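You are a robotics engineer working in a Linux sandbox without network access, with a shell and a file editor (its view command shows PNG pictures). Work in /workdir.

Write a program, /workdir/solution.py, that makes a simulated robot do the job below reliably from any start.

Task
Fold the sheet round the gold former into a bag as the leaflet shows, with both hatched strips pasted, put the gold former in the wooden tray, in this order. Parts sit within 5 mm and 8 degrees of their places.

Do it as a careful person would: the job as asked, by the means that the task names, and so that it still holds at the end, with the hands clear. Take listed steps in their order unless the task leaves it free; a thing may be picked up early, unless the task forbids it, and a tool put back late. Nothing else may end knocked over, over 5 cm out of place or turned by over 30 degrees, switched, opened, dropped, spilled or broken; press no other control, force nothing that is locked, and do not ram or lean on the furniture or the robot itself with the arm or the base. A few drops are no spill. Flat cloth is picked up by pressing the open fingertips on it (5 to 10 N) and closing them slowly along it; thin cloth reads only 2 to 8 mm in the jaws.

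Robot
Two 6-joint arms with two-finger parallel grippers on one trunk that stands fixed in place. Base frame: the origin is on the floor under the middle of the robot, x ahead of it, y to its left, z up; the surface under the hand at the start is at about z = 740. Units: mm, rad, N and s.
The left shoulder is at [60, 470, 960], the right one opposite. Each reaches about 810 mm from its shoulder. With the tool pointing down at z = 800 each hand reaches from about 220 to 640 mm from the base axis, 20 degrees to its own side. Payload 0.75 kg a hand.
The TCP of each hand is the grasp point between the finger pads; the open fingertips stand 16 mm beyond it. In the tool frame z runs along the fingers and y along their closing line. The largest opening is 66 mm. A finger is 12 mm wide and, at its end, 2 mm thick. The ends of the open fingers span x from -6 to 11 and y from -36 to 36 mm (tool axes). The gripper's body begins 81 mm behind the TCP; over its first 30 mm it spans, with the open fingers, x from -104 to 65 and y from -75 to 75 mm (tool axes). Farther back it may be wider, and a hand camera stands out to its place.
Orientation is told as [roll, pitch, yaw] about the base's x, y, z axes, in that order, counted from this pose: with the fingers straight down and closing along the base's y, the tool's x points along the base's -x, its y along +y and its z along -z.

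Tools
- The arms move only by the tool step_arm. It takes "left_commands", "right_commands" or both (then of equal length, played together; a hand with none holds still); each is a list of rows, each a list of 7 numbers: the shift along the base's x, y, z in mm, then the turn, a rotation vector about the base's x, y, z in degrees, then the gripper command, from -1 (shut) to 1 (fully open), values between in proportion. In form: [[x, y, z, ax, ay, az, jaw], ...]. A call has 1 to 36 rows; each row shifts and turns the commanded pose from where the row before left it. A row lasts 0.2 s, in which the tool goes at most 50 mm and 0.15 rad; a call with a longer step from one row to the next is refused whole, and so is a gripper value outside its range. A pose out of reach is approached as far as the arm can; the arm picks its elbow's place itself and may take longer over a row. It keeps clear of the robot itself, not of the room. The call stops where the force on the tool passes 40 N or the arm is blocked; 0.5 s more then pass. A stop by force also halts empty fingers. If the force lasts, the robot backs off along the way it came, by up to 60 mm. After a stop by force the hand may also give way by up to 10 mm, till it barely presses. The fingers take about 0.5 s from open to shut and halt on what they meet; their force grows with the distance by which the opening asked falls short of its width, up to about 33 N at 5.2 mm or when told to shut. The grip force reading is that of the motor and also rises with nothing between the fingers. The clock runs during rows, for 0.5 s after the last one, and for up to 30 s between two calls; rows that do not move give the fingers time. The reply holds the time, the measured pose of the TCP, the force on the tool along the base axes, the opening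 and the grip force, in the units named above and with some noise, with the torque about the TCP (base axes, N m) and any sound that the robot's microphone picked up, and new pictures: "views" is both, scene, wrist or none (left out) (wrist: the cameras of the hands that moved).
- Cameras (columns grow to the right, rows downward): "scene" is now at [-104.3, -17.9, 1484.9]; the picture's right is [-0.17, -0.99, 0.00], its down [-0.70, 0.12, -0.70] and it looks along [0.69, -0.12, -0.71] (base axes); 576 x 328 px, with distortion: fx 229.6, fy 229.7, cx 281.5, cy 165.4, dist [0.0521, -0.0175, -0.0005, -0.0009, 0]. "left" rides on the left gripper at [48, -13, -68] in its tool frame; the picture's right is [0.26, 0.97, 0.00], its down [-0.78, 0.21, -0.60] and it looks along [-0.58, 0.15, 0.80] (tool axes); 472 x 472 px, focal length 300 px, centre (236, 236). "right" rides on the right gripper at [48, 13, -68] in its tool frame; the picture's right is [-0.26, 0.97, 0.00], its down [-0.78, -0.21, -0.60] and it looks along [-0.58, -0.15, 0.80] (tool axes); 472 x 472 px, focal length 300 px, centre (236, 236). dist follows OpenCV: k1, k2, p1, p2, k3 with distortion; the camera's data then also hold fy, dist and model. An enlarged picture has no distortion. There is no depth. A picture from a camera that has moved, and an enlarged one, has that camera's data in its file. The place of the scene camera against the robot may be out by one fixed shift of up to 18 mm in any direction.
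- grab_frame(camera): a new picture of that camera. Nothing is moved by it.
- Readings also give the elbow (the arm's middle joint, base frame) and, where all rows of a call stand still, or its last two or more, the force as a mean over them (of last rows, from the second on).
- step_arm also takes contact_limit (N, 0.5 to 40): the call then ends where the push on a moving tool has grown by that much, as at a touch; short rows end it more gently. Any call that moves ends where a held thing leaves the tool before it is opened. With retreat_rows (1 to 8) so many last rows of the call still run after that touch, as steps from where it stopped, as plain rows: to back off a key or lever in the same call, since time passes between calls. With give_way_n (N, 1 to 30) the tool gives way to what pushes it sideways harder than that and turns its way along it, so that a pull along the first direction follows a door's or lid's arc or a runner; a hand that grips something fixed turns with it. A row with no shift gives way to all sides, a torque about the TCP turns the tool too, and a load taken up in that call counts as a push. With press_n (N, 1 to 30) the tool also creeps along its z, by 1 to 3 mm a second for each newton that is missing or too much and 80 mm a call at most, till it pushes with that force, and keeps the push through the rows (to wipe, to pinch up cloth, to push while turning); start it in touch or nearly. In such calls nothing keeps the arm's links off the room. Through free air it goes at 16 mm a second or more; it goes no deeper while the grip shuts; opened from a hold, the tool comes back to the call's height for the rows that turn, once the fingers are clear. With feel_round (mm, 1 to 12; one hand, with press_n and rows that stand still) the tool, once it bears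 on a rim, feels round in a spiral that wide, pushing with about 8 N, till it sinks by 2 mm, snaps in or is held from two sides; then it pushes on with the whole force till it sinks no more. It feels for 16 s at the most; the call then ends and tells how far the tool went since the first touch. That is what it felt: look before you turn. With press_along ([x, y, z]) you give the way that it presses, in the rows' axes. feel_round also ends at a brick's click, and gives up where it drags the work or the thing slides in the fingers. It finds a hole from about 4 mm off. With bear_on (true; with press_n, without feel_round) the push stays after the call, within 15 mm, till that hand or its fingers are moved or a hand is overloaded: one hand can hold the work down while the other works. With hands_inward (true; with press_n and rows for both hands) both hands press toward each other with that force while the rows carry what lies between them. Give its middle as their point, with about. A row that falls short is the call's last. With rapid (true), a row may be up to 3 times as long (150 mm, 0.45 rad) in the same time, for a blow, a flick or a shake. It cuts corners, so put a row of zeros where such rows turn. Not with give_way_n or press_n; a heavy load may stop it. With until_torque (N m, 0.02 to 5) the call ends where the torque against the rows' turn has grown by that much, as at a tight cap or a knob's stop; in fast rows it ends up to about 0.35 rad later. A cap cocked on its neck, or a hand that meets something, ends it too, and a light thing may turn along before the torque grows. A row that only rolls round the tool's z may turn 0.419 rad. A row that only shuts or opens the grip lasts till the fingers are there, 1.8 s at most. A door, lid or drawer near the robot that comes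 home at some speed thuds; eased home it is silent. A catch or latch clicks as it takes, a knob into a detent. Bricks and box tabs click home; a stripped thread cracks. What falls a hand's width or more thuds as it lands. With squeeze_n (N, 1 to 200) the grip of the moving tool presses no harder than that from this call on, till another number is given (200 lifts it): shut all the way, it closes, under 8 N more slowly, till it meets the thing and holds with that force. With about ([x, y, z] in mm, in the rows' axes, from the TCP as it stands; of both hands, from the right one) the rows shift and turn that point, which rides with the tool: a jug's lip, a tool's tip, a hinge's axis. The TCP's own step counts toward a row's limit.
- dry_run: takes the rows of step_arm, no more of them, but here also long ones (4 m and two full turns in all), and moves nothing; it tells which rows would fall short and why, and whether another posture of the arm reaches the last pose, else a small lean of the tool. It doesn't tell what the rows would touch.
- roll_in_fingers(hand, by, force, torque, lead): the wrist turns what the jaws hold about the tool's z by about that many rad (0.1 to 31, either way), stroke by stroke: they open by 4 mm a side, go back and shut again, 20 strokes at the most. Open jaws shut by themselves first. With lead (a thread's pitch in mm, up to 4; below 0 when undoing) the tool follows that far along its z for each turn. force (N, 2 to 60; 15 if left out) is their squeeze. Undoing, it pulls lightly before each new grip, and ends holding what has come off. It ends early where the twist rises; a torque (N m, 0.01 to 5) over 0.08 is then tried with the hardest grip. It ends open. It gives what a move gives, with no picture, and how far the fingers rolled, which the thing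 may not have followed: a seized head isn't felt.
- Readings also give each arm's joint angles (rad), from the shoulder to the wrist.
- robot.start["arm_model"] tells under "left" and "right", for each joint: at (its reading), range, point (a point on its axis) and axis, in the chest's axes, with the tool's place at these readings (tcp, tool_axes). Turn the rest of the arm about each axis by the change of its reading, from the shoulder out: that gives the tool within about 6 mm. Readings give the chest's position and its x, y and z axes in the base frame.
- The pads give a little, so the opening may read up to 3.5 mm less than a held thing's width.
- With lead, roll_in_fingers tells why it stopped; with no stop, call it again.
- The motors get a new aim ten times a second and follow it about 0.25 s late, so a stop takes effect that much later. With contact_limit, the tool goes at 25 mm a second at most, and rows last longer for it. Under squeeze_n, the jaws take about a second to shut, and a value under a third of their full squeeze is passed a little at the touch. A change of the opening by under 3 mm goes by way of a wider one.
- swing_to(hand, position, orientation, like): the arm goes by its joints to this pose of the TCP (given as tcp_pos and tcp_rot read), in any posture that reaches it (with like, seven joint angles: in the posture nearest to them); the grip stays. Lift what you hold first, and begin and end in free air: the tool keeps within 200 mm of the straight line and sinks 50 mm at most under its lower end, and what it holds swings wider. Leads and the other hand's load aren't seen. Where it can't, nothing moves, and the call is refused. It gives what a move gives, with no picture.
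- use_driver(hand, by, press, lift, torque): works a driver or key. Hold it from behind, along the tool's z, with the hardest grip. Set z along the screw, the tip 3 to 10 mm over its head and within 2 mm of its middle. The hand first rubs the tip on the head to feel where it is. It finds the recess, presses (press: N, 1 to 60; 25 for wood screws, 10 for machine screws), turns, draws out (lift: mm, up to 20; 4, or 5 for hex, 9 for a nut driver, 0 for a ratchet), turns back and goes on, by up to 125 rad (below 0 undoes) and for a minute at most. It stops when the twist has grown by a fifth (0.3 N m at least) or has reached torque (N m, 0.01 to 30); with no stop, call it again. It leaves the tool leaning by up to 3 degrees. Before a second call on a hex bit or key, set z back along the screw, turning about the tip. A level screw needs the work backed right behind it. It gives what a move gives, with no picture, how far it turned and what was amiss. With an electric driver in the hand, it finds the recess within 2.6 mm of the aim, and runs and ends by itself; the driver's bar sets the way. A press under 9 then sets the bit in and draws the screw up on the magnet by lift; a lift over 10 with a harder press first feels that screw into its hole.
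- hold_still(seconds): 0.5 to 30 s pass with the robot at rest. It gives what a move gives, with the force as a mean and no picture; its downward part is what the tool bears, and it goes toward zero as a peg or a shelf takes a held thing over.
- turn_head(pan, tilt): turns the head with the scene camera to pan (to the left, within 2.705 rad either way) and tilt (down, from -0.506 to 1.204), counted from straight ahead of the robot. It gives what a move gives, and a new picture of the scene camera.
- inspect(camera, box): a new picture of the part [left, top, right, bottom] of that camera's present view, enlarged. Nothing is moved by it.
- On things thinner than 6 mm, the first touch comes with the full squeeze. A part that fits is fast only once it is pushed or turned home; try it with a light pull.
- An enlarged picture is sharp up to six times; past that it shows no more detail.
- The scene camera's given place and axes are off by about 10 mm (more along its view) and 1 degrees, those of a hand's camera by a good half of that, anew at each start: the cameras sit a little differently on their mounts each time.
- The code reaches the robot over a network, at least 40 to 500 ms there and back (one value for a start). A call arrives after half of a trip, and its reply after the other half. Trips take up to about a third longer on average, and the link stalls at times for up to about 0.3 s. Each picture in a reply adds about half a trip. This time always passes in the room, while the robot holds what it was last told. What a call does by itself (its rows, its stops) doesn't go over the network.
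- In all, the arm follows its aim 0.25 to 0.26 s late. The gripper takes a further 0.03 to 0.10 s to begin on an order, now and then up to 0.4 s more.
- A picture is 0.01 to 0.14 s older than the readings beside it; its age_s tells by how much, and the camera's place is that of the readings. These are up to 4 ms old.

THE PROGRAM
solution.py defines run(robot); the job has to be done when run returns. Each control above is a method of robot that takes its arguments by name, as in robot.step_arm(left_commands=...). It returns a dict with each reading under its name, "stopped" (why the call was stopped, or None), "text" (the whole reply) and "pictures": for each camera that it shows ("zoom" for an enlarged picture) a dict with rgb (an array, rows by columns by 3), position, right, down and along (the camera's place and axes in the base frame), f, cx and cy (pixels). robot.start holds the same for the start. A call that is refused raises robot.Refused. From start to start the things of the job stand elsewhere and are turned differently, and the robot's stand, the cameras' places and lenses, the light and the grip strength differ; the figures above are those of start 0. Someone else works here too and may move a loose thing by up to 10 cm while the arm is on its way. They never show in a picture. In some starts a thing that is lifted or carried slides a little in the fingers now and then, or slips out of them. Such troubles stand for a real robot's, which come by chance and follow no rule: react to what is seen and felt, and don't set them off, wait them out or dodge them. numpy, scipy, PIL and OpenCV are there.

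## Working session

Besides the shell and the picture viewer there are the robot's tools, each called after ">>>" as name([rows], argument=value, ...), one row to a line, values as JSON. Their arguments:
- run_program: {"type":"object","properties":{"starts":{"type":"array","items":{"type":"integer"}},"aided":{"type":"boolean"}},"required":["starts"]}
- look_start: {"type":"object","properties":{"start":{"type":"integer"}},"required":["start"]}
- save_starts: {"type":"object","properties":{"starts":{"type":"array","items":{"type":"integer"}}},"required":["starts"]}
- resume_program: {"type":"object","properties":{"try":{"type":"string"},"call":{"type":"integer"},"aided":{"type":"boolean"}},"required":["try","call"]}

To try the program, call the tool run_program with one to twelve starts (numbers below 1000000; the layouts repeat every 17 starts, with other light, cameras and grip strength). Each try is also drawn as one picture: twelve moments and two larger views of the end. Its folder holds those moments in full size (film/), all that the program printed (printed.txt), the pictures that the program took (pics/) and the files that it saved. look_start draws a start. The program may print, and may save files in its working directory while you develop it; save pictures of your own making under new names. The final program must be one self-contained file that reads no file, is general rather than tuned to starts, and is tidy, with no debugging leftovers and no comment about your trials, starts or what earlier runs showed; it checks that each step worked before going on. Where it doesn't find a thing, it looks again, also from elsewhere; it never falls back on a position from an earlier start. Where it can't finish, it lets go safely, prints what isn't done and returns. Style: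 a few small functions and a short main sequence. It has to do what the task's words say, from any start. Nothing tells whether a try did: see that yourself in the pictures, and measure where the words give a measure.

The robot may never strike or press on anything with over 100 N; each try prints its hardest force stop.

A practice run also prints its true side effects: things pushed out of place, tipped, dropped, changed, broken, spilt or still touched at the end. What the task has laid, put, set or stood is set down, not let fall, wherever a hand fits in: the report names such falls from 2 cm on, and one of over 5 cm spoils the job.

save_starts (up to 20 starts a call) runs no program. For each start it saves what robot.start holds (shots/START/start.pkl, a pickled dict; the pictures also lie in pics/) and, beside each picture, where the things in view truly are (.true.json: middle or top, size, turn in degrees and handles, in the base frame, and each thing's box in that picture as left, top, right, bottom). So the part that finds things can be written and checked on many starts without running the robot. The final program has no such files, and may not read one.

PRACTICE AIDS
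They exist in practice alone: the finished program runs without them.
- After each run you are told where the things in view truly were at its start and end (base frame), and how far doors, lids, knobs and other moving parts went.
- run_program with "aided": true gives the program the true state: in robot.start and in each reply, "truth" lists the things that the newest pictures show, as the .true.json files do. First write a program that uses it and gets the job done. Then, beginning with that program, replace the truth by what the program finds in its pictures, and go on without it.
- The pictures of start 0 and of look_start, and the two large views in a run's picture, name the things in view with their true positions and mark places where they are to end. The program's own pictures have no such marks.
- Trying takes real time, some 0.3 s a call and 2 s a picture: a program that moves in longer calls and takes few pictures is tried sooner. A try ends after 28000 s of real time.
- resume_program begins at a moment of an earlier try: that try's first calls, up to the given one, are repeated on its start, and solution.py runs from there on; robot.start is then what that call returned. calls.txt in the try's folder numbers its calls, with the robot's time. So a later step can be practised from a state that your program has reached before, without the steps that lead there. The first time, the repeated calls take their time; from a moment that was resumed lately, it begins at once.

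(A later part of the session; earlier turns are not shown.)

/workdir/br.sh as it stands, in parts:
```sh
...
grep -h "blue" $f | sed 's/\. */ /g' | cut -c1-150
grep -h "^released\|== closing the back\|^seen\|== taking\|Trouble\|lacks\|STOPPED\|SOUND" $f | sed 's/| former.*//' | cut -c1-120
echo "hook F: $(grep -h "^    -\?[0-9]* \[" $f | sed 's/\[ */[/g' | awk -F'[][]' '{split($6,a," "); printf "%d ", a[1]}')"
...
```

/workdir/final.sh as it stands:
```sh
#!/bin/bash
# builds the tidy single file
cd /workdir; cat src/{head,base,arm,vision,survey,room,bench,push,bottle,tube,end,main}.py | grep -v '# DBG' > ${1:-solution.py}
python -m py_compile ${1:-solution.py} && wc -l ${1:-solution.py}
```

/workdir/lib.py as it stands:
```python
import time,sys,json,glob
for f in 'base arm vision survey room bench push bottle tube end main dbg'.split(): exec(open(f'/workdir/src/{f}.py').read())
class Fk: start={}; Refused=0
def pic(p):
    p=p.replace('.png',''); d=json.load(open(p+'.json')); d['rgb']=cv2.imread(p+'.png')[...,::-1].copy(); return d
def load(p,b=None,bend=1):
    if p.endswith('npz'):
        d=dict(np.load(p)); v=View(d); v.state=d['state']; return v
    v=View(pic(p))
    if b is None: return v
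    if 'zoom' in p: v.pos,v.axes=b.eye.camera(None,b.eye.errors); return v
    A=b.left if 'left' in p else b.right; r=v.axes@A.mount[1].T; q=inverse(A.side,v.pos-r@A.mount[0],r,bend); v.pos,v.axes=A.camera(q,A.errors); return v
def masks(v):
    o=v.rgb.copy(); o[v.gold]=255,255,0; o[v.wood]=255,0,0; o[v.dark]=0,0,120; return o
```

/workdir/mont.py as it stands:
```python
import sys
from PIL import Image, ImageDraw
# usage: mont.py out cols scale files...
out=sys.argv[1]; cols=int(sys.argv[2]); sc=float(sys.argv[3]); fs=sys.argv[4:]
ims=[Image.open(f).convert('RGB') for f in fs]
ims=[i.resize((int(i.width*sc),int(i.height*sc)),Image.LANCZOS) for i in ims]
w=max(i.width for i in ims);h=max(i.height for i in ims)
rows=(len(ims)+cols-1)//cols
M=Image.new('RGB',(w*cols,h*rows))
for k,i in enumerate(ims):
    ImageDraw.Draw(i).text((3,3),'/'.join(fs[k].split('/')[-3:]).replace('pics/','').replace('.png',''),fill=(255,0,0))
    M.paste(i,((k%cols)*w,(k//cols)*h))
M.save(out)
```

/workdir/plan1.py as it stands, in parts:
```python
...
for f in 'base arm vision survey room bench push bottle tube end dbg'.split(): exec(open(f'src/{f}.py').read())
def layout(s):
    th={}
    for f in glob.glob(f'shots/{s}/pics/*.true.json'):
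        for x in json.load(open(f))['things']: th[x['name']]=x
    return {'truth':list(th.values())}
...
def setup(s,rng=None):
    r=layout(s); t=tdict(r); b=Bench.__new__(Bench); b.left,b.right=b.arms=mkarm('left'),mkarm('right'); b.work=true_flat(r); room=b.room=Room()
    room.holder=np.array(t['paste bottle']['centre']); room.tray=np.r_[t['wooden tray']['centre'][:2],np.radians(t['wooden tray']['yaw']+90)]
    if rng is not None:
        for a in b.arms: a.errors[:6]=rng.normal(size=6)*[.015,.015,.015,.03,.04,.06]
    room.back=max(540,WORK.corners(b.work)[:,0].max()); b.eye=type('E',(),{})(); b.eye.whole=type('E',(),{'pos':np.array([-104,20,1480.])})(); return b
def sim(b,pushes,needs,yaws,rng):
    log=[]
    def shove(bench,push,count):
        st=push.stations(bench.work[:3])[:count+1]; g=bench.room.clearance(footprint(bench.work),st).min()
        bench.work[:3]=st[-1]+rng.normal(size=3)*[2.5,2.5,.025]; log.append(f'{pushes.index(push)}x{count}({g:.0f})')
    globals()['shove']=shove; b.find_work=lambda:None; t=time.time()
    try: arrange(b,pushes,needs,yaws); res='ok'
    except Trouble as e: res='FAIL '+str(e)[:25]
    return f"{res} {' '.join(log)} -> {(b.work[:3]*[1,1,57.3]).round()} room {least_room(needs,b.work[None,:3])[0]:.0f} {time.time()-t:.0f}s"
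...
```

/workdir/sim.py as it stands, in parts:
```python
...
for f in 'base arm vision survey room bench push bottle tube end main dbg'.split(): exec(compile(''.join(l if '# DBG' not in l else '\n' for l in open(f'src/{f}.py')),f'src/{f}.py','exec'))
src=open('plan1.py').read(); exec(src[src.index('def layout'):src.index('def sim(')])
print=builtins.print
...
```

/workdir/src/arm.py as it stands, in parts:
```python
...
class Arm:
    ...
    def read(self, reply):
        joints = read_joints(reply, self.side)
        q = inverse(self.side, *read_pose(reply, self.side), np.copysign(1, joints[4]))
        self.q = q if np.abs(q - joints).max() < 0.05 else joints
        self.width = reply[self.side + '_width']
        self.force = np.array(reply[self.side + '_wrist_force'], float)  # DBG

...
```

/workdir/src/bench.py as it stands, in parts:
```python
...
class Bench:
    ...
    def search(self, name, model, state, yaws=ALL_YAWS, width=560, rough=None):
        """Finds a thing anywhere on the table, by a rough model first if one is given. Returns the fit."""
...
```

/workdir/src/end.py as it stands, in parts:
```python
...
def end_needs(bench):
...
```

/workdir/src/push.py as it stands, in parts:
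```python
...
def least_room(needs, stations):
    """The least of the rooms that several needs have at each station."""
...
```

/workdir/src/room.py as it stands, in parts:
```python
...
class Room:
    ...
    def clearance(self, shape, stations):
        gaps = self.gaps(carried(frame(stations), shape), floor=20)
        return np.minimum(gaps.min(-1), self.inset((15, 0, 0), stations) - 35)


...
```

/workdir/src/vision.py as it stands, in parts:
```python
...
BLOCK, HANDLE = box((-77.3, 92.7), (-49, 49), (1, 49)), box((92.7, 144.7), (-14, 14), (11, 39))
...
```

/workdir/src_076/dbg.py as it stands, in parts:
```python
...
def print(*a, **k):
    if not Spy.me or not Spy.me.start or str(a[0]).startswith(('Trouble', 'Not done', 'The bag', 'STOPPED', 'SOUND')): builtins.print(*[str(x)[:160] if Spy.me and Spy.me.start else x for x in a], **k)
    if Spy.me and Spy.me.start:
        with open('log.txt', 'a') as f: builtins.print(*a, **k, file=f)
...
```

```bash
cd /workdir; for r in runs/08[34]_* runs/076_* runs/078_*; do echo $r $(grep -E '^off' $r/log.txt | tail -1| sed 's/  */ /g' | cut -d' ' -f3-6,12-30 | sed 's/| former.*//') $(grep -B1 -E '^off' $r/log.txt | tail -2 | head -1| sed 's/  */ /g'); done
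```

```text
runs/083_start210 91 90 90 90 | sheet [-182. 1.3 0. ] -0 t0 -85 [-93.4 0.9 47.9] [-2.8 -1.8] [ 3.4 2.9 -2.3] [-1.7 -1.2 3.3]
runs/083_start211 92 89 90 90 | sheet [-181.6 3.9 0. ] 1 t0 -82 [-104.6 -4.3 45. ] [-2. -1.9] [ 3.9 1.9 -0.6] [-4.1 0.8 3. ]
runs/083_start212 92 89 90 90 | sheet [-173.1 4.5 0. ] -2 t0 -79 [-94. -2.3 46.9] [-1.7 -0.7] [ 3.1 1.7 -1.3] [-3.1 0.7 1.6]
runs/083_start213 90 91 92 89 | sheet [-190.4 -20.9 0. ] 10 t0 -85 [-114. -6.7 42.4] [-2.8 -1.6] [ 4.4 0.6 -0.4] [-4.2 6.2 4.4]
runs/083_start214 92 89 90 91 | sheet [-192.3 -11.6 0. ] 8 t0 -87 [-108.4 1.5 42.4] [-1.1 -1.1] [2.5 2.1 2.7] [-8.6 1.6 5.4]
runs/083_start215 91 89 90 91 | sheet [-175.1 14.6 0. ] -10 t0 -90 [-105.6 -0.9 46.5] [-4.7 -0.8] [ 3.4 3.7 -0.8] [-10.3 -1.1 7.7]
runs/084_start209 92 89 90 91 | sheet [-191.8 -20. 0. ] 4 t0 -84 [-108.5 -2.2 40.9] [-2.1 -1.1] [ 7.4 0.1 -1.9] [-2.9 3.2 2.3]
runs/084_start216 92 89 90 91 | sheet [-182.6 -13.5 0. ] 7 t0 -81 [-97. 0.3 44.9] [-3.6 -1.5] [ 3.7 1.8 -0.5] [-3. 0.7 3.7]
runs/084_start217 91 90 91 90 | sheet [-207.1 -8.1 0. ] 1 t0 -92 [-120.7 -12.9 40.9] [-4.7 -1.1] [3.1 2.1 4.9] [-1.6 -4. 8.1]
runs/084_start218 91 90 90 90 | sheet [-177.6 -6.5 0. ] -1 t0 -79 [-95.5 -5.2 45.8] [-2.3 -1.2] [3.8 2.3 0.7] [-5.6 1.9 3.5]
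runs/084_start219 90 91 92 89 | sheet [-182.9 -7.3 0. ] 8 t0 -83 [-105.7 -2.7 42.5] [-2.4 -1.4] [ 6. 0.3 -1.9] [-3.3 3.6 1.2]
runs/084_start220 92 89 90 91 | sheet [-184.3 -83.4 0. ] 46 t0 -88 [-123.4 -9.3 40. ] [-2.4 -1.4] [2.4 0.7 4.2] [-5.6 2.3 3.9]
runs/076_start106 91 89 90 91 | sheet [-174.5 7.3 0. ] -9 t0 -79 [-91.8 -3.4 46.2] [-3.7 -0.9] [1.7 0. 1.4] [-6.4 -0.7 3.4]
runs/076_start109 91 89 90 90 | sheet [-187.1 -1.1 0. ] 1 t0 -86 [-109.2 -8. 42.1] [-2.4 -1. ] [4.3 1.7 0.3] [-0.6 -3. 3.5]
runs/076_start111 90 91 92 89 | sheet [-173.6 -62.9 0. ] 37 t0 -85 [-116. -5.4 46.1] [-1.9 0.5] [ 3. 3.3 -1.8] [-3. 2.1 2.1]
runs/076_start113 91 90 91 89 | sheet [-162.9 -22. 0. ] 10 t0 -78 [-91.9 0.6 49.8] [-5.7 -1. ] [0.9 4.6 0. ] [-7.5 0. 7.8]
runs/078_start205 91 90 91 90 | sheet [-179.6 -2.9 0. ] 1 t0 -81 [-96.8 -3.6 45.7] [-1.8 -0.9] [ 4.7 2.5 -1.9] [-3.2 -1.4 3.4]
runs/078_start208 90 91 92 89 | sheet [-183.5 -9.4 0. ] -0 t0 -85 [-109.1 -18.3 42.1] [-4. -0.8] [8.6 1.5 0.5] [ 0. -1.2 1.8]
```

```bash
cd /workdir; cp t.py flaps.py; cat > t.py <<'E'
import glob,re,numpy as np
for f in sorted(glob.glob('runs/0[6-9]*/log.txt')):
    if f<'runs/064': continue
    L=open(f).read().split('\n'); idx=[i for i,l in enumerate(L) if l.startswith('off') and 'sheet' in l]
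    if not idx: continue
    i=idx[-1]; nums=lambda l:[float(x) for x in re.findall(r'-?\d+\.?\d*',l)]
    rows=[nums(l) for l in L[max(i-5,0):i]]; rows=[r for r in rows if len(r)==12 and r[6]>12]
    if not rows: continue
    m=re.search(r'sheet \[(.*?)\] (\S+) .*former \[(.*?)\] (\S+)',L[i]); s=nums(m[1]); fo=nums(m[3]); r=rows[-1]
    print(f[5:-8],L[i].split()[2:6],f'v_rel {r[2]-fo[1]:5.1f} v {r[2]:4.1f} F {r[6]:.0f} {r[7]:4.1f} RF {r[10]:4.1f} -> rot {m[2]:>3} dv {s[1]-fo[1]:.0f} du {s[0]:.0f}')
E
python t.py
```

```text
064_start24 ['90', '91', '91', '90'] v_rel  -4.0 v  1.3 F 23  2.2 RF -3.4 -> rot  18 dv -32 du -185
065_start25 ['90', '91', '92', '88'] v_rel  -1.5 v -1.1 F 12  4.4 RF -0.9 -> rot  14 dv -26 du -186
065_start26 ['91', '90', '91', '90'] v_rel  -1.7 v -1.0 F 20 -0.9 RF -0.9 -> rot   2 dv -7 du -184
065_start27 ['91', '90', '91', '90'] v_rel  -3.6 v -1.3 F 33  1.3 RF -0.2 -> rot  18 dv -36 du -197
065_start29 ['92', '89', '90', '91'] v_rel   2.1 v  0.5 F 18  1.3 RF -0.6 -> rot   1 dv -9 du -182
065_start31 ['91', '89', '90', '90'] v_rel  -1.5 v -2.8 F 33  4.8 RF  1.1 -> rot -14 dv 21 du -181
065_start32 ['91', '90', '91', '90'] v_rel  -5.8 v  1.6 F 24 -1.9 RF -1.1 -> rot   2 dv -4 du -186
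076_start106 ['91', '89', '90', '91'] v_rel   1.4 v  0.8 F 19  1.9 RF -1.1 -> rot  -9 dv 8 du -174
076_start109 ['91', '89', '90', '90'] v_rel  -3.2 v -0.2 F 20  2.0 RF -1.1 -> rot   1 dv -4 du -187
076_start111 ['90', '91', '92', '89'] v_rel  -1.0 v -0.2 F 29  5.3 RF  0.8 -> rot  37 dv -64 du -174
076_start113 ['91', '90', '91', '89'] v_rel   3.8 v -0.9 F 20  6.8 RF -0.6 -> rot  10 dv -17 du -163
078_start205 ['91', '90', '91', '90'] v_rel  -4.1 v -0.0 F 19  1.7 RF -1.0 -> rot   1 dv -7 du -180
078_start208 ['90', '91', '92', '89'] v_rel  -0.7 v -2.0 F 21  1.8 RF -3.7 -> rot  -0 dv -8 du -184
083_start210 ['91', '90', '90', '90'] v_rel  -0.6 v  3.1 F 20  3.5 RF -0.3 -> rot  -0 dv -2 du -182
083_start211 ['92', '89', '90', '90'] v_rel  -3.0 v  1.2 F 19  2.5 RF -0.5 -> rot   1 dv -0 du -182
083_start212 ['92', '89', '90', '90'] v_rel  -0.1 v  0.7 F 16 -1.7 RF  0.2 -> rot  -2 dv 4 du -173
083_start213 ['90', '91', '92', '89'] v_rel  -1.7 v  0.6 F 28 -0.6 RF -0.7 -> rot  10 dv -23 du -190
083_start214 ['92', '89', '90', '91'] v_rel  -2.9 v  1.3 F 23  3.0 RF  0.5 -> rot   8 dv -16 du -192
083_start215 ['91', '89', '90', '91'] v_rel   1.9 v -1.6 F 24  6.3 RF -0.3 -> rot -10 dv 18 du -175
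084_start209 ['92', '89', '90', '91'] v_rel  11.9 v  3.1 F 20 -0.5 RF  1.4 -> rot   4 dv -11 du -192
084_start216 ['92', '89', '90', '91'] v_rel   3.3 v  1.1 F 18  1.2 RF -0.6 -> rot   7 dv -11 du -183
084_start217 ['91', '90', '91', '90'] v_rel   4.6 v  4.4 F 36  0.6 RF  2.2 -> rot   1 dv -8 du -207
084_start218 ['91', '90', '90', '90'] v_rel   2.8 v -0.4 F 19  0.6 RF  0.9 -> rot  -1 dv -3 du -178
084_start219 ['90', '91', '92', '89'] v_rel  -7.5 v  1.0 F 23 -1.1 RF  3.4 -> rot   8 dv -16 du -183
084_start220 ['92', '89', '90', '91'] v_rel   0.2 v  3.7 F 25 -0.0 RF -3.8 -> rot  46 dv -87 du -184
```

```bash
cd /workdir; cp -r src src_084; ./final.sh; python unused.py solution.py; awk 'length>120{print FILENAME": "FNR": "length}' solution.py; grep -n -iE 'truth|pickle|open\(|imwrite|DBG|print\(' solution.py; grep -n '#' solution.py | cut -c1-150; python -m pyflakes solution.py 2>&1 | head
```

```text
1883 solution.py
def run 1876
undefined []
1151:def footprint(state):
1171:    shape, rows = footprint(bench.work), []
1487:             lambda s: 3 * bench.room.clearance(footprint(FLAT), s), partial(paste_room, bench, 'side')]
1629:    room, lane = bench.room, np.vstack([footprint(bench.work), box((-255, -190), (-51, 51), (1, 50))])
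1860:            print(f'Trouble while {left[0]}: {trouble}')
1881:            print('Not done:', ', '.join(undone + [name for _, later in STAGES[k + 1:] for name in later]))
1883:    print('The bag is folded and pasted, and the former lies in the tray.')
30:# ---------------------------------------------------------------- kinematics, for one pose or for arrays of them
121:# ---------------------------------------------------------------- the arms
144:        self.errors = np.zeros(13)  # joint zero errors, flex under load, turn and shift of the camera on its mount
149:        self.push = np.zeros(3)  # the force (N) that the fingertips are to put on what they touch
152:        self.sense = np.zeros(6)  # the way that each joint last went
153:        self.lag = np.zeros(12)  # bias and extra friction of the joints, learned as the arm moves
290:# ---------------------------------------------------------------- pictures
339:COLOUR, PAPER, LINE, FOLD = range(4)  # kinds of edges
510:# ---------------------------------------------------------------- the sheet and the former
512:# State of the work: the sheet's place, the former's place on it, and the nine crease angles.
542:    SLACK = 1.5  # pixels by which an edge may miss and still count
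667:# ---------------------------------------------------------------- finding things, and tying cameras and arms together
792:# ---------------------------------------------------------------- keeping clear
803:HOLDER_INSET = 220.0  # how far the holder stands behind the table's front edge
865:        self.holder = self.tray = np.array([-500.0, 0, 0])  # out of the way until they have been seen
866:        self.seat = self.holder  # where the left hand has found the bottle in the holder
918:# ---------------------------------------------------------------- the robot at its table
1115:# ---------------------------------------------------------------- shifting the work to where the hands can get at it
1235:# ---------------------------------------------------------------- the paste bottle
1293:    ASIDE = (-40, -20, -60, -5)  # headings off the arm's plane, which keep the wrist from going straight
1445:# ---------------------------------------------------------------- the tube: sides up, left back down, right back on top
1544:# ---------------------------------------------------------------- the tube's end: tucks in, points down, bottom up
1613:# For each flap the force that sets it, and the least angle (degrees) at which it must stay.
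1615:ATTEMPTS = ((0, 0), (2, 2), (3.5, 3), (-1.5, 4))  # shift across the crease, and added force
1712:# ---------------------------------------------------------------- the former into the tray
1721:MIDDLE = 33.7  # of the former with its handle, along u
1722:PAD = np.array([3.0, 0, 6])  # what is held turns about this point of the tool
1802:# ---------------------------------------------------------------- the job
python3.13: No module named pyflakes
```

```bash
cd /workdir; md5sum solution.py; cp solution.py final_A.py
```

```text
71b6be4b51c4477015a7b8ae51b4be9a  solution.py
```

>>> run_program(starts=[221,222,223,224,225,226])

```text
start 221: the program ran to its end; ended at 1050 s after 478 calls; force stops 0; side effects: none; picture: runs/085_start221/film.png
truly, at the start (base frame, mm): white scored sheet middle [352.0, 237.0, 740.0], turned -88.0 degrees; gold former middle [386.0, 238.0, 765.0], turned -88.0 degrees; tray top [466.0, -188.0, 745.0], turned -100.0 degrees; paste bottle middle [430.0, 430.0, 821.0], turned -90.0 degrees; white scored sheet left back flap middle [348.0, 365.0, 760.0], turned to 6.4 degrees (shut 90.0, open 0.0); white scored sheet right back flap middle [358.0, 107.0, 760.0], turned to 6.4 degrees (shut 90.0, open 0.0); white scored sheet left side flap middle [351.0, 311.0, 745.0], turned to 11.4 degrees (shut 90.0, open 0.0); white scored sheet right point flap middle [262.0, 105.0, 759.0], turned to -0.0 degrees (shut 90.0, open 0.0); wooden tray middle [466.0, -188.0, 750.0], turned -100.0 degrees; white scored sheet right side flap middle [357.0, 162.0, 746.0], turned to 11.4 degrees (shut 90.0, open 0.0); white scored sheet left point flap middle [252.0, 359.0, 759.0], turned to -0.0 degrees (shut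 90.0, open 0.0); white scored sheet right tuck flap middle [263.0, 158.0, 746.0], turned to -0.0 degrees (shut 90.0, open 0.0); white scored sheet left tuck flap middle [257.0, 307.0, 745.0], turned to -0.0 degrees (shut 90.0, open 0.0); white scored sheet bottom flap middle [250.0, 233.0, 748.0], turned to 19.9 degrees (shut 90.0, open 0.0); leaflet middle [763.0, 178.0, 873.0], turned -92.0 degrees; banded paper ream middle [740.0, 610.0, 751.0], turned 2.0 degrees
truly, at the end (base frame, mm): white scored sheet middle [330.0, 279.0, 740.0], turned -161.0 degrees; gold former middle [469.0, -189.0, 769.0], turned 79.0 degrees; tray top [466.0, -188.0, 745.0], turned -100.0 degrees; paste bottle middle [430.0, 428.0, 821.0], turned -91.0 degrees; white scored sheet left point flap middle [325.0, 361.0, 774.0], turned to 90.0 degrees (shut 90.0, open 0.0); white scored sheet left tuck flap middle [339.0, 365.0, 765.0], turned to 89.2 degrees (shut 90.0, open 0.0); white scored sheet right point flap middle [285.0, 348.0, 776.0], turned to 90.0 degrees (shut 90.0, open 0.0); white scored sheet left back flap middle [348.0, 284.0, 790.0], turned to 90.3 degrees (shut 90.0, open 0.0); white scored sheet bottom flap middle [304.0, 356.0, 763.0], turned to 90.5 degrees (shut 90.0, open 0.0); white scored sheet right back flap middle [313.0, 272.0, 791.0], turned to 89.7 degrees (shut 90.0, open 0.0); white scored sheet right tuck flap middle [271.0, 342.0, 766.0], turned to 89.2 degrees (shut 90.0, open 0.0); white scored sheet right side flap middle [283.0, 262.0, 766.0], turned to 91.2 degrees (shut 90.0, open 0.0)
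truly, parts that move: white scored sheet left back flap turns from 90 (shut) to 0 (open) degrees: 6.4 at the start, 6.4 to 90.4 on the way, 90.3 at the end; white scored sheet right back flap turns from 90 (shut) to 0 (open) degrees: 6.4 at the start, 5.2 to 89.8 on the way, 89.7 at the end; white scored sheet left side flap turns from 90 (shut) to 0 (open) degrees: 11.4 at the start, 11.4 to 91.2 on the way, 90.5 at the end; white scored sheet right point flap turns from 90 (shut) to 0 (open) degrees: -0 at the start, -0 to 90.6 on the way, 90 at the end; white scored sheet right side flap turns from 90 (shut) to 0 (open) degrees: 11.4 at the start, 8.9 to 91.2 on the way, 91.2 at the end; white scored sheet left point flap turns from 90 (shut) to 0 (open) degrees: -0 at the start, -0 to 90.6 on the way, 90 at the end; white scored sheet right tuck flap turns from 90 (shut) to 0 (open) degrees: -0 at the start, -0 to 89.9 on the way, 89.2 at the end; white scored sheet left tuck flap turns from 90 (shut) to 0 (open) degrees: -0 at the start, -0 to 89.9 on the way, 89.2 at the end
Trouble while pasting and closing the bottom: the bottom strip takes no paste
Trouble while pasting and closing the bottom: the bottom strip takes no paste
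The bag is folded and pasted, and the former lies in the tray.

start 222: the program ran to its end; ended at 704 s after 323 calls; force stops 0; side effects: none; picture: runs/085_start222/film.png
truly, at the start (base frame, mm): white scored sheet middle [397.0, 165.0, 740.0], turned -63.0 degrees; gold former middle [427.0, 180.0, 765.0], turned -63.0 degrees; tray top [438.0, -116.0, 745.0], turned -68.0 degrees; white scored sheet right point flap middle [369.0, 8.0, 759.0], turned to -0.0 degrees (shut 90.0, open 0.0); paste bottle middle [430.0, 430.0, 821.0], turned -90.0 degrees; white scored sheet right tuck flap middle [349.0, 56.0, 746.0], turned to -0.0 degrees (shut 90.0, open 0.0); wooden tray middle [438.0, -116.0, 750.0], turned -68.0 degrees; white scored sheet right back flap middle [456.0, 50.0, 760.0], turned to 6.4 degrees (shut 90.0, open 0.0); white scored sheet left back flap middle [340.0, 279.0, 760.0], turned to 6.4 degrees (shut 90.0, open 0.0); white scored sheet left side flap middle [364.0, 232.0, 745.0], turned to 11.4 degrees (shut 90.0, open 0.0); white scored sheet left point flap middle [254.0, 234.0, 759.0], turned to -0.0 degrees (shut 90.0, open 0.0); white scored sheet right side flap middle [432.0, 98.0, 746.0], turned to 11.4 degrees (shut 90.0, open 0.0); white scored sheet bottom flap middle [305.0, 118.0, 748.0], turned to 19.9 degrees (shut 90.0, open 0.0); white scored sheet left tuck flap middle [281.0, 190.0, 745.0], turned to -0.0 degrees (shut 90.0, open 0.0); leaflet middle [738.0, 136.0, 873.0], turned -89.0 degrees
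truly, at the end (base frame, mm): white scored sheet middle [335.0, 293.0, 740.0], turned -175.0 degrees; gold former middle [441.0, -116.0, 769.0], turned 112.0 degrees; tray top [438.0, -116.0, 745.0], turned -68.0 degrees; paste bottle middle [431.0, 430.0, 821.0], turned -90.0 degrees; white scored sheet left point flap middle [349.0, 374.0, 774.0], turned to 90.0 degrees (shut 90.0, open 0.0); white scored sheet left tuck flap middle [364.0, 374.0, 765.0], turned to 89.3 degrees (shut 90.0, open 0.0); white scored sheet right point flap middle [307.0, 371.0, 776.0], turned to 90.0 degrees (shut 90.0, open 0.0); white scored sheet bottom flap middle [328.0, 374.0, 763.0], turned to 90.5 degrees (shut 90.0, open 0.0); white scored sheet left back flap middle [353.0, 293.0, 790.0], turned to 89.4 degrees (shut 90.0, open 0.0); white scored sheet right tuck flap middle [292.0, 368.0, 766.0], turned to 89.3 degrees (shut 90.0, open 0.0); white scored sheet right back flap middle [316.0, 290.0, 791.0], turned to 90.6 degrees (shut 90.0, open 0.0); white scored sheet right side flap middle [285.0, 287.0, 766.0], turned to 90.3 degrees (shut 90.0, open 0.0)
truly, parts that move: white scored sheet right point flap turns from 90 (shut) to 0 (open) degrees: -0 at the start, -0 to 90.5 on the way, 90 at the end; white scored sheet right tuck flap turns from 90 (shut) to 0 (open) degrees: -0 at the start, -0 to 89.8 on the way, 89.3 at the end; white scored sheet right back flap turns from 90 (shut) to 0 (open) degrees: 6.4 at the start, 5.1 to 90.7 on the way, 90.6 at the end; white scored sheet left back flap turns from 90 (shut) to 0 (open) degrees: 6.4 at the start, 6.4 to 89.5 on the way, 89.4 at the end; white scored sheet left side flap turns from 90 (shut) to 0 (open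) degrees: 11.4 at the start, 11.4 to 91.5 on the way, 91.4 at the end; white scored sheet left point flap turns from 90 (shut) to 0 (open) degrees: -0 at the start, -0 to 90.6 on the way, 90 at the end; white scored sheet right side flap turns from 90 (shut) to 0 (open) degrees: 11.4 at the start, 9.4 to 90.3 on the way, 90.3 at the end; white scored sheet bottom flap turns from 90 (shut) to 0 (open) degrees: 19.9 at the start, 16.4 to 90.5 on the way, 90.5 at the end
The bag is folded and pasted, and the former lies in the tray.

start 223: the program ran to its end; ended at 766 s after 333 calls; force stops 0; side effects: none; picture: runs/085_start223/film.png
truly, at the start (base frame, mm): white scored sheet middle [441.0, 115.0, 740.0], turned 129.0 degrees; gold former middle [415.0, 93.0, 765.0], turned 129.0 degrees; tray top [557.0, -287.0, 745.0], turned -103.0 degrees; paste bottle middle [480.0, 330.0, 821.0], turned -90.0 degrees; white scored sheet right back flap middle [358.0, 214.0, 760.0], turned to 6.4 degrees (shut 90.0, open 0.0); white scored sheet right side flap middle [392.0, 172.0, 746.0], turned to 11.4 degrees (shut 90.0, open 0.0); white scored sheet right point flap middle [434.0, 274.0, 759.0], turned to -0.0 degrees (shut 90.0, open 0.0); white scored sheet right tuck flap middle [464.0, 231.0, 746.0], turned to -0.0 degrees (shut 90.0, open 0.0); white scored sheet bottom flap middle [520.0, 180.0, 748.0], turned to 19.9 degrees (shut 90.0, open 0.0); white scored sheet left side flap middle [487.0, 56.0, 745.0], turned to 11.4 degrees (shut 90.0, open 0.0); white scored sheet left tuck flap middle [559.0, 115.0, 745.0], turned to -0.0 degrees (shut 90.0, open 0.0); white scored sheet left back flap middle [521.0, 15.0, 760.0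], turned to 6.4 degrees (shut 90.0, open 0.0); white scored sheet left point flap middle [595.0, 78.0, 759.0], turned to -0.0 degrees (shut 90.0, open 0.0)
truly, at the end (base frame, mm): white scored sheet middle [395.0, 161.0, 740.0], turned -177.0 degrees; gold former middle [555.0, -284.0, 769.0], turned 78.0 degrees; tray top [557.0, -287.0, 745.0], turned -103.0 degrees; paste bottle middle [480.0, 331.0, 821.0], turned -89.0 degrees; white scored sheet left point flap middle [412.0, 243.0, 774.0], turned to 89.0 degrees (shut 90.0, open 0.0); white scored sheet right point flap middle [370.0, 241.0, 776.0], turned to 89.0 degrees (shut 90.0, open 0.0); white scored sheet bottom flap middle [391.0, 243.0, 763.0], turned to 89.3 degrees (shut 90.0, open 0.0); white scored sheet left tuck flap middle [427.0, 242.0, 765.0], turned to 88.8 degrees (shut 90.0, open 0.0); white scored sheet right tuck flap middle [355.0, 238.0, 766.0], turned to 88.8 degrees (shut 90.0, open 0.0); wooden tray middle [557.0, -287.0, 750.0], turned -103.0 degrees; white scored sheet right back flap middle [377.0, 159.0, 791.0], turned to 89.8 degrees (shut 90.0, open 0.0); white scored sheet left back flap middle [414.0, 161.0, 790.0], turned to 90.2 degrees (shut 90.0, open 0.0)
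truly, parts that move: white scored sheet right back flap turns from 90 (shut) to 0 (open) degrees: 6.4 at the start, 6 to 90.1 on the way, 89.8 at the end; white scored sheet right side flap turns from 90 (shut) to 0 (open) degrees: 11.4 at the start, 10.5 to 91 on the way, 91 at the end; white scored sheet right point flap turns from 90 (shut) to 0 (open) degrees: -0 at the start, -0 to 90.6 on the way, 89 at the end; white scored sheet right tuck flap turns from 90 (shut) to 0 (open) degrees: -0 at the start, -0 to 89.8 on the way, 88.8 at the end; white scored sheet bottom flap turns from 90 (shut) to 0 (open) degrees: 19.9 at the start, 14.3 to 89.3 on the way, 89.3 at the end; white scored sheet left side flap turns from 90 (shut) to 0 (open) degrees: 11.4 at the start, 11.4 to 90.9 on the way, 90.6 at the end; white scored sheet left tuck flap turns from 90 (shut) to 0 (open) degrees: -0 at the start, -0 to 89.9 on the way, 88.8 at the end; white scored sheet left back flap turns from 90 (shut) to 0 (open) degrees: 6.4 at the start, 6.4 to 90.2 on the way, 90.2 at the end
The bag is folded and pasted, and the former lies in the tray.

start 224: the program ran to its end; ended at 805 s after 352 calls; force stops 0; side effects: bg bottom is still touched; picture: runs/085_start224/film.png
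truly, at the start (base frame, mm): white scored sheet middle [461.0, 129.0, 740.0], turned 142.0 degrees; gold former middle [440.0, 102.0, 765.0], turned 142.0 degrees; tray top [426.0, -216.0, 745.0], turned -87.0 degrees; paste bottle middle [480.0, 330.0, 821.0], turned -90.0 degrees; white scored sheet right back flap middle [358.0, 207.0, 760.0], turned to 6.4 degrees (shut 90.0, open 0.0); white scored sheet right point flap middle [419.0, 282.0, 759.0], turned to -0.0 degrees (shut 90.0, open 0.0); white scored sheet right side flap middle [401.0, 174.0, 746.0], turned to 11.4 degrees (shut 90.0, open 0.0); white scored sheet right tuck flap middle [458.0, 247.0, 746.0], turned to -0.0 degrees (shut 90.0, open 0.0); white scored sheet bottom flap middle [524.0, 209.0, 748.0], turned to 19.9 degrees (shut 90.0, open 0.0); white scored sheet left side flap middle [519.0, 82.0, 745.0], turned to 11.4 degrees (shut 90.0, open 0.0); white scored sheet left tuck flap middle [576.0, 155.0, 745.0], turned to -0.0 degrees (shut 90.0, open 0.0); white scored sheet left back flap middle [561.0, 49.0, 760.0], turned to 6.4 degrees (shut 90.0, open 0.0); wooden tray middle [426.0, -216.0, 750.0], turned -87.0 degrees; white scored sheet left point flap middle [619.0, 127.0, 759.0], turned to -0.0 degrees (shut 90.0, open 0.0)
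truly, at the end (base frame, mm): white scored sheet middle [263.0, 224.0, 741.0], turned -90.0 degrees; gold former middle [427.0, -214.0, 769.0], turned 93.0 degrees; tray top [426.0, -216.0, 745.0], turned -87.0 degrees; paste bottle middle [481.0, 331.0, 821.0], turned -88.0 degrees; white scored sheet left back flap middle [257.0, 242.0, 790.0], turned to 89.1 degrees (shut 90.0, open 0.0); white scored sheet left side flap middle [261.0, 273.0, 766.0], turned to 91.6 degrees (shut 90.0, open 0.0); white scored sheet right back flap middle [257.0, 204.0, 792.0], turned to 90.3 degrees (shut 90.0, open 0.0); wooden tray middle [426.0, -216.0, 750.0], turned -87.0 degrees
truly, parts that move: white scored sheet right back flap turns from 90 (shut) to 0 (open) degrees: 6.4 at the start, 6.3 to 90.3 on the way, 90.3 at the end; white scored sheet right point flap turns from 90 (shut) to 0 (open) degrees: -0 at the start, -0 to 90.6 on the way, 88.6 at the end; white scored sheet right side flap turns from 90 (shut) to 0 (open) degrees: 11.4 at the start, 10.9 to 90.1 on the way, 90 at the end; white scored sheet right tuck flap turns from 90 (shut) to 0 (open) degrees: -0 at the start, -0 to 89.8 on the way, 88.6 at the end; white scored sheet bottom flap turns from 90 (shut) to 0 (open) degrees: 19.9 at the start, 16.5 to 88.6 on the way, 88.6 at the end; white scored sheet left side flap turns from 90 (shut) to 0 (open) degrees: 11.4 at the start, 11.4 to 91.7 on the way, 91.6 at the end; white scored sheet left tuck flap turns from 90 (shut) to 0 (open) degrees: -0 at the start, -0 to 89.8 on the way, 88.6 at the end; white scored sheet left back flap turns from 90 (shut) to 0 (open) degrees: 6.4 at the start, 6.4 to 89.2 on the way, 89.1 at the end
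The bag is folded and pasted, and the former lies in the tray.

start 225: the program ran to its end; ended at 940 s after 417 calls; force stops 0; side effects: none; picture: runs/085_start225/film.png
truly, at the start (base frame, mm): white scored sheet middle [348.0, 166.0, 740.0], turned -94.0 degrees; gold former middle [381.0, 163.0, 765.0], turned -94.0 degrees; tray top [399.0, -83.0, 745.0], turned -95.0 degrees; paste bottle middle [430.0, 430.0, 821.0], turned -90.0 degrees; white scored sheet left back flap middle [357.0, 293.0, 760.0], turned to 6.4 degrees (shut 90.0, open 0.0); white scored sheet left side flap middle [354.0, 240.0, 745.0], turned to 11.4 degrees (shut 90.0, open 0.0); white scored sheet right back flap middle [340.0, 37.0, 760.0], turned to 6.4 degrees (shut 90.0, open 0.0); white scored sheet right point flap middle [243.0, 45.0, 759.0], turned to -0.0 degrees (shut 90.0, open 0.0); white scored sheet left point flap middle [261.0, 298.0, 759.0], turned to -0.0 degrees (shut 90.0, open 0.0); white scored sheet left tuck flap middle [261.0, 246.0, 745.0], turned to -0.0 degrees (shut 90.0, open 0.0); wooden tray middle [399.0, -83.0, 750.0], turned -95.0 degrees; white scored sheet right tuck flap middle [251.0, 97.0, 746.0], turned to -0.0 degrees (shut 90.0, open 0.0); white scored sheet right side flap middle [344.0, 91.0, 746.0], turned to 11.4 degrees (shut 90.0, open 0.0); leaflet middle [764.0, 250.0, 873.0], turned -101.0 degrees; white scored sheet bottom flap middle [245.0, 173.0, 748.0], turned to 19.9 degrees (shut 90.0, open 0.0)
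truly, at the end (base frame, mm): white scored sheet middle [330.0, 323.0, 740.0], turned -177.0 degrees; gold former middle [401.0, -85.0, 769.0], turned 85.0 degrees; paste bottle middle [431.0, 431.0, 821.0], turned -87.0 degrees; white scored sheet left point flap middle [346.0, 404.0, 774.0], turned to 89.9 degrees (shut 90.0, open 0.0); white scored sheet left tuck flap middle [361.0, 403.0, 765.0], turned to 89.2 degrees (shut 90.0, open 0.0); white scored sheet right point flap middle [304.0, 401.0, 776.0], turned to 90.0 degrees (shut 90.0, open 0.0); white scored sheet left back flap middle [348.0, 323.0, 790.0], turned to 89.5 degrees (shut 90.0, open 0.0); white scored sheet bottom flap middle [325.0, 404.0, 763.0], turned to 90.5 degrees (shut 90.0, open 0.0); white scored sheet right back flap middle [311.0, 320.0, 791.0], turned to 90.6 degrees (shut 90.0, open 0.0); white scored sheet right tuck flap middle [289.0, 399.0, 766.0], turned to 89.2 degrees (shut 90.0, open 0.0); white scored sheet left side flap middle [379.0, 324.0, 766.0], turned to 91.3 degrees (shut 90.0, open 0.0); white scored sheet right side flap middle [280.0, 318.0, 766.0], turned to 90.3 degrees (shut 90.0, open 0.0)
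truly, parts that move: white scored sheet left back flap turns from 90 (shut) to 0 (open) degrees: 6.4 at the start, 6.4 to 89.7 on the way, 89.5 at the end; white scored sheet left side flap turns from 90 (shut) to 0 (open) degrees: 11.4 at the start, 11.4 to 91.6 on the way, 91.3 at the end; white scored sheet right back flap turns from 90 (shut) to 0 (open) degrees: 6.4 at the start, 5.5 to 90.9 on the way, 90.6 at the end; white scored sheet right point flap turns from 90 (shut) to 0 (open) degrees: -0 at the start, -0 to 90.6 on the way, 90 at the end; white scored sheet left point flap turns from 90 (shut) to 0 (open) degrees: -0 at the start, -0 to 90.6 on the way, 89.9 at the end; white scored sheet left tuck flap turns from 90 (shut) to 0 (open) degrees: -0 at the start, -0 to 89.9 on the way, 89.2 at the end; white scored sheet right tuck flap turns from 90 (shut) to 0 (open) degrees: -0 at the start, -0 to 89.8 on the way, 89.2 at the end; white scored sheet right side flap turns from 90 (shut) to 0 (open) degrees: 11.4 at the start, 10 to 90.5 on the way, 90.3 at the end
The bag is folded and pasted, and the former lies in the tray.

start 226: the program ran to its end; ended at 980 s after 414 calls; force stops 0; side effects: none; picture: runs/085_start226/film.png
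truly, at the start (base frame, mm): white scored sheet middle [410.0, 79.0, 740.0], turned -20.0 degrees; gold former middle [422.0, 111.0, 765.0], turned -20.0 degrees; tray top [384.0, -198.0, 745.0], turned -72.0 degrees; white scored sheet bottom flap middle [375.0, -17.0, 748.0], turned to 19.9 degrees (shut 90.0, open 0.0); white scored sheet left back flap middle [290.0, 124.0, 760.0], turned to 6.4 degrees (shut 90.0, open 0.0); white scored sheet left tuck flap middle [309.0, 18.0, 745.0], turned to -0.0 degrees (shut 90.0, open 0.0); wooden tray middle [384.0, -198.0, 750.0], turned -72.0 degrees; white scored sheet left point flap middle [259.0, 32.0, 759.0], turned to -0.0 degrees (shut 90.0, open 0.0); white scored sheet right tuck flap middle [449.0, -33.0, 746.0], turned to -0.0 degrees (shut 90.0, open 0.0); white scored sheet left side flap middle [341.0, 106.0, 745.0], turned to 11.4 degrees (shut 90.0, open 0.0); white scored sheet right point flap middle [497.0, -55.0, 759.0], turned to -0.0 degrees (shut 90.0, open 0.0); white scored sheet right side flap middle [481.0, 55.0, 746.0], turned to 11.4 degrees (shut 90.0, open 0.0); white scored sheet right back flap middle [532.0, 36.0, 760.0], turned to 6.4 degrees (shut 90.0, open 0.0); paste bottle middle [380.0, 430.0, 821.0], turned -90.0 degrees
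truly, at the end (base frame, mm): white scored sheet middle [458.0, 293.0, 740.0], turned -179.0 degrees; gold former middle [384.0, -196.0, 769.0], turned 108.0 degrees; tray top [386.0, -196.0, 745.0], turned -72.0 degrees; paste bottle middle [381.0, 431.0, 821.0], turned -89.0 degrees; white scored sheet right point flap middle [436.0, 373.0, 776.0], turned to 90.1 degrees (shut 90.0, open 0.0); white scored sheet right tuck flap middle [421.0, 372.0, 766.0], turned to 89.3 degrees (shut 90.0, open 0.0); white scored sheet left point flap middle [478.0, 374.0, 774.0], turned to 90.0 degrees (shut 90.0, open 0.0); white scored sheet bottom flap middle [457.0, 375.0, 763.0], turned to 90.5 degrees (shut 90.0, open 0.0); white scored sheet right back flap middle [439.0, 292.0, 792.0], turned to 89.1 degrees (shut 90.0, open 0.0); white scored sheet left tuck flap middle [493.0, 373.0, 765.0], turned to 89.2 degrees (shut 90.0, open 0.0); white scored sheet left back flap middle [477.0, 293.0, 790.0], turned to 90.1 degrees (shut 90.0, open 0.0); white scored sheet right side flap middle [408.0, 291.0, 766.0], turned to 90.9 degrees (shut 90.0, open 0.0); white scored sheet left side flap middle [508.0, 293.0, 766.0], turned to 90.7 degrees (shut 90.0, open 0.0)
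truly, parts that move: white scored sheet bottom flap turns from 90 (shut) to 0 (open) degrees: 19.9 at the start, 16.5 to 90.5 on the way, 90.5 at the end; white scored sheet left back flap turns from 90 (shut) to 0 (open) degrees: 6.4 at the start, 6.4 to 90.1 on the way, 90.1 at the end; white scored sheet left tuck flap turns from 90 (shut) to 0 (open) degrees: -0 at the start, -0 to 89.8 on the way, 89.2 at the end; white scored sheet left point flap turns from 90 (shut) to 0 (open) degrees: -0 at the start, -0 to 90.6 on the way, 90 at the end; white scored sheet right tuck flap turns from 90 (shut) to 0 (open) degrees: -0 at the start, -0 to 89.8 on the way, 89.3 at the end; white scored sheet left side flap turns from 90 (shut) to 0 (open) degrees: 11.4 at the start, 11.4 to 91 on the way, 90.7 at the end; white scored sheet right point flap turns from 90 (shut) to 0 (open) degrees: -0 at the start, -0 to 90.5 on the way, 90.1 at the end; white scored sheet right side flap turns from 90 (shut) to 0 (open) degrees: 11.4 at the start, 9.6 to 91 on the way, 90.9 at the end
Trouble while putting the former in the tray: a thing is not where it was expected
Trouble while putting the former in the tray: a thing is not where it was expected
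The bag is folded and pasted, and the former lies in the tray.
```

View /workdir/runs/085_start224/film.png

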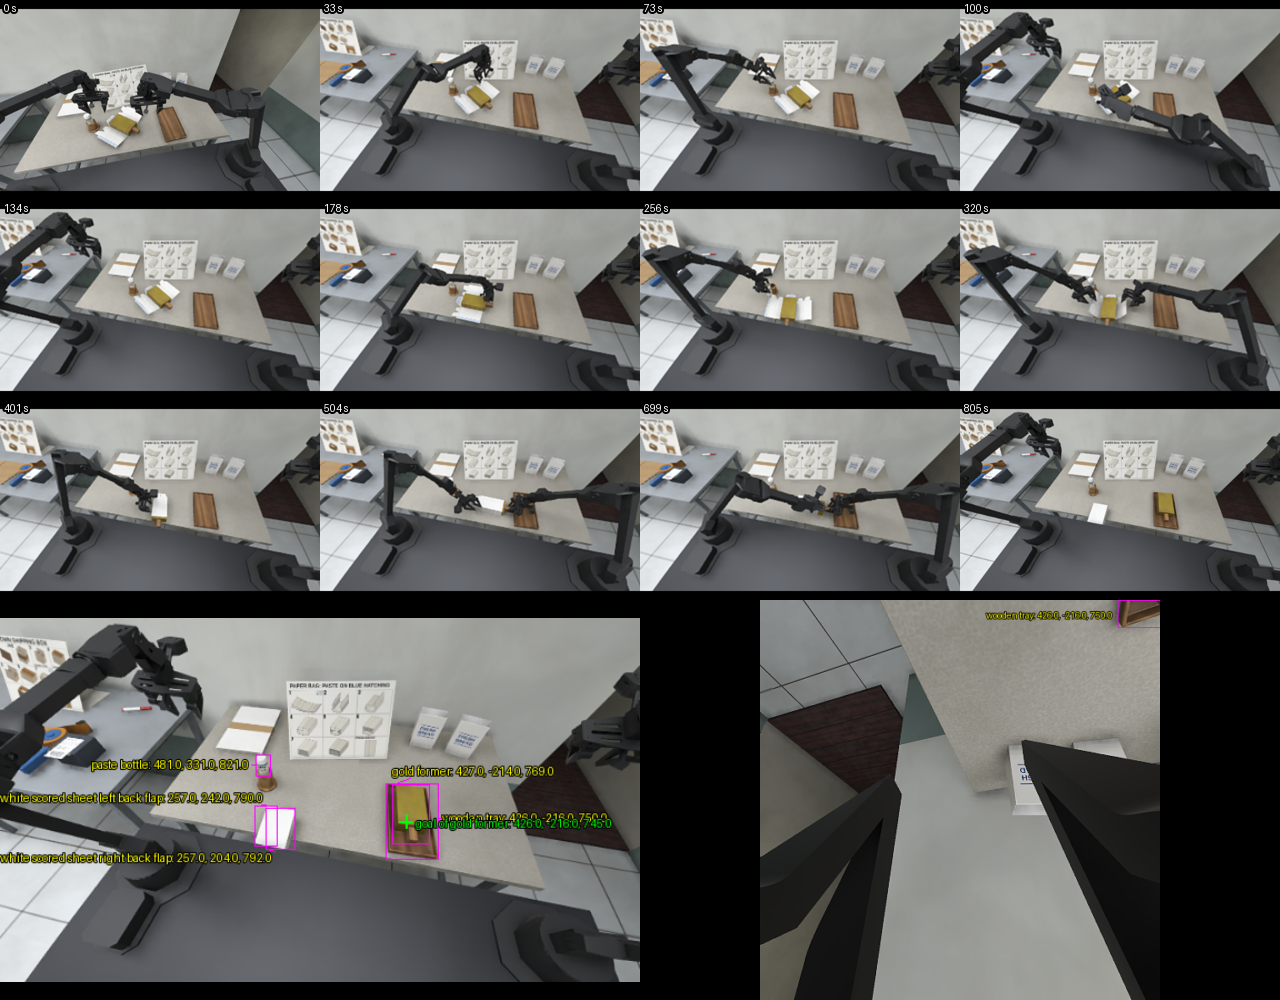

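```bash
cd /workdir; tail -45 runs/085_start224/calls.txt | cut -c1-100 | awk '{printf "%s ", $0; if (NR%3==0) print ""}'; ls runs/085_start224/pics/*.png | tail -24 | xargs -n1 basename | tr '\n' ' '
```

```text
308 731.1 s step_arm 309 732.5 s step_arm 310 734.0 s step_arm 
311 735.5 s step_arm 312 738.1 s step_arm 313 745.1 s step_arm 
314 745.3 s inspect 315 746.8 s step_arm 316 748.2 s step_arm 
317 750.1 s step_arm 318 756.8 s step_arm 319 756.9 s inspect 
320 757.2 s inspect 321 757.4 s inspect 322 757.7 s inspect 
323 763.8 s step_arm 324 763.9 s inspect 325 766.4 s step_arm 
326 768.0 s step_arm 327 769.4 s step_arm 328 771.2 s step_arm 
329 771.4 s inspect 330 773.3 s step_arm 331 773.4 s inspect 
332 775.4 s step_arm 333 775.5 s inspect 334 777.7 s step_arm 
335 777.8 s inspect 336 780.0 s step_arm 337 780.1 s inspect 
338 782.3 s step_arm 339 782.4 s inspect 340 785.0 s step_arm 
341 785.2 s inspect 342 788.0 s step_arm 343 788.1 s inspect 
344 791.0 s step_arm 345 791.1 s inspect 346 791.4 s inspect 
347 795.0 s step_arm 348 796.8 s step_arm 349 801.7 s step_arm 
350 801.8 s inspect 351 803.4 s step_arm 352 804.8 s step_arm 
285_left.png 287_left.png 289_left.png 291_left.png 293_left.png 308_left.png 312_zoom.png 360_zoom.png 365_zoom.png 366_zoom.png 367_zoom.png 368_zoom.png 370_zoom.png 375_zoom.png 377_zoom.png 379_zoom.png 382_zoom.png 384_zoom.png 386_zoom.png 388_zoom.png 390_zoom.png 392_zoom.png 393_zoom.png 397_zoom.png 
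```

```bash
cd /workdir; P=runs/085_start224/pics; python mont.py m.png 3 0.75 $P/312_zoom.png $P/360_zoom.png $P/365_zoom.png; sed -n '268,313p' runs/085_start224/calls.txt | awk '{printf "%s:%s%s ", $1,$2,($4=="step_arm"?"":$4)}'
```

```text
268:664.2inspect 269:671.7 270:673.5 271:674.9 272:676.6 273:677.8 274:679.2 275:680.7 276:682.1 277:683.6 278:685.0 279:687.0 280:690.2 281:692.1 282:693.5 283:695.0 284:696.8 285:698.0 286:699.5 287:700.9 288:702.3 289:703.8 290:705.2 291:706.6 292:708.0 293:709.5 294:711.0 295:712.4 296:713.9 297:715.3 298:716.7 299:718.1 300:719.6 301:721.0 302:722.5 303:723.9 304:725.3 305:726.8 306:728.2 307:729.6 308:731.1 309:732.5 310:734.0 311:735.5 312:738.1 313:745.1 
```

View /workdir/m.png

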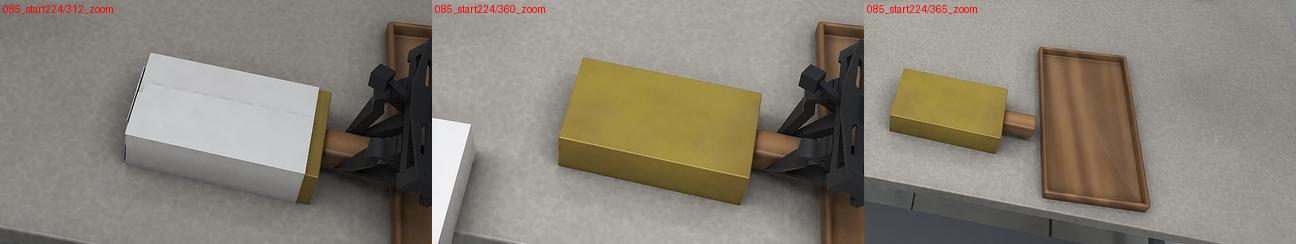

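```bash
cd /workdir; cat > t.py <<'E'
from lib import *
src=open('plan1.py').read(); exec(src[src.index('def layout'):src.index('def sim(')])
print=builtins.print
grid = np.array(np.meshgrid(np.arange(330, 521, 13), np.arange(-80, 281, 13), np.radians(np.r_[-118:-55:8]))).reshape(3, -1).T
for s in range(17):
    b=setup(s); b.work[[L_SIDE,L_BACK,R_SIDE,R_BACK]]=np.pi/2
    room=least_room(end_needs(b),grid); out=f'{s} max {room.max():.0f} n {(room>=min(14,room.max()-3)).sum()} |'
    for back in (15,25,35):
        r2=np.minimum(room,3*b.room.clearance(HANDLE+back*U,grid)); out+=f' back{back}: {r2.max():.0f} n {(r2>=min(14,r2.max()-3)).sum()}'
    print(out)
E
python t.py
```

```text
0 max 20 n 89 | back15: 20 n 78 back25: 20 n 64 back35: 20 n 48
1 max 20 n 12 | back15: 20 n 9 back25: 20 n 5 back35: 16 n 3
2 max 20 n 118 | back15: 20 n 116 back25: 20 n 112 back35: 20 n 106
3 max 20 n 43 | back15: 20 n 31 back25: 20 n 22 back35: 20 n 10
4 max 4 n 3 | back15: -1 n 33 back25: -1 n 25 back35: -1 n 16
5 max 20 n 137 | back15: 20 n 116 back25: 20 n 92 back35: 20 n 75
6 max 20 n 118 | back15: 20 n 89 back25: 20 n 65 back35: 20 n 54
7 max 20 n 122 | back15: 20 n 103 back25: 20 n 100 back35: 20 n 83
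8 max 20 n 10 | back15: 20 n 8 back25: 13 n 10 back35: 9 n 7
9 max 20 n 13 | back15: 20 n 10 back25: 19 n 6 back35: 16 n 3
10 max 20 n 66 | back15: 20 n 48 back25: 20 n 28 back35: 20 n 17
11 max 9 n 2 | back15: 9 n 2 back25: 1 n 1 back35: 1 n 1
12 max 20 n 67 | back15: 20 n 60 back25: 20 n 46 back35: 20 n 27
13 max 16 n 7 | back15: 16 n 2 back25: 11 n 4 back35: 4 n 13
14 max 20 n 120 | back15: 20 n 104 back25: 20 n 78 back35: 20 n 59
15 max 20 n 164 | back15: 20 n 151 back25: 20 n 129 back35: 20 n 108
16 max 20 n 42 | back15: 20 n 36 back25: 20 n 28 back35: 20 n 20
```

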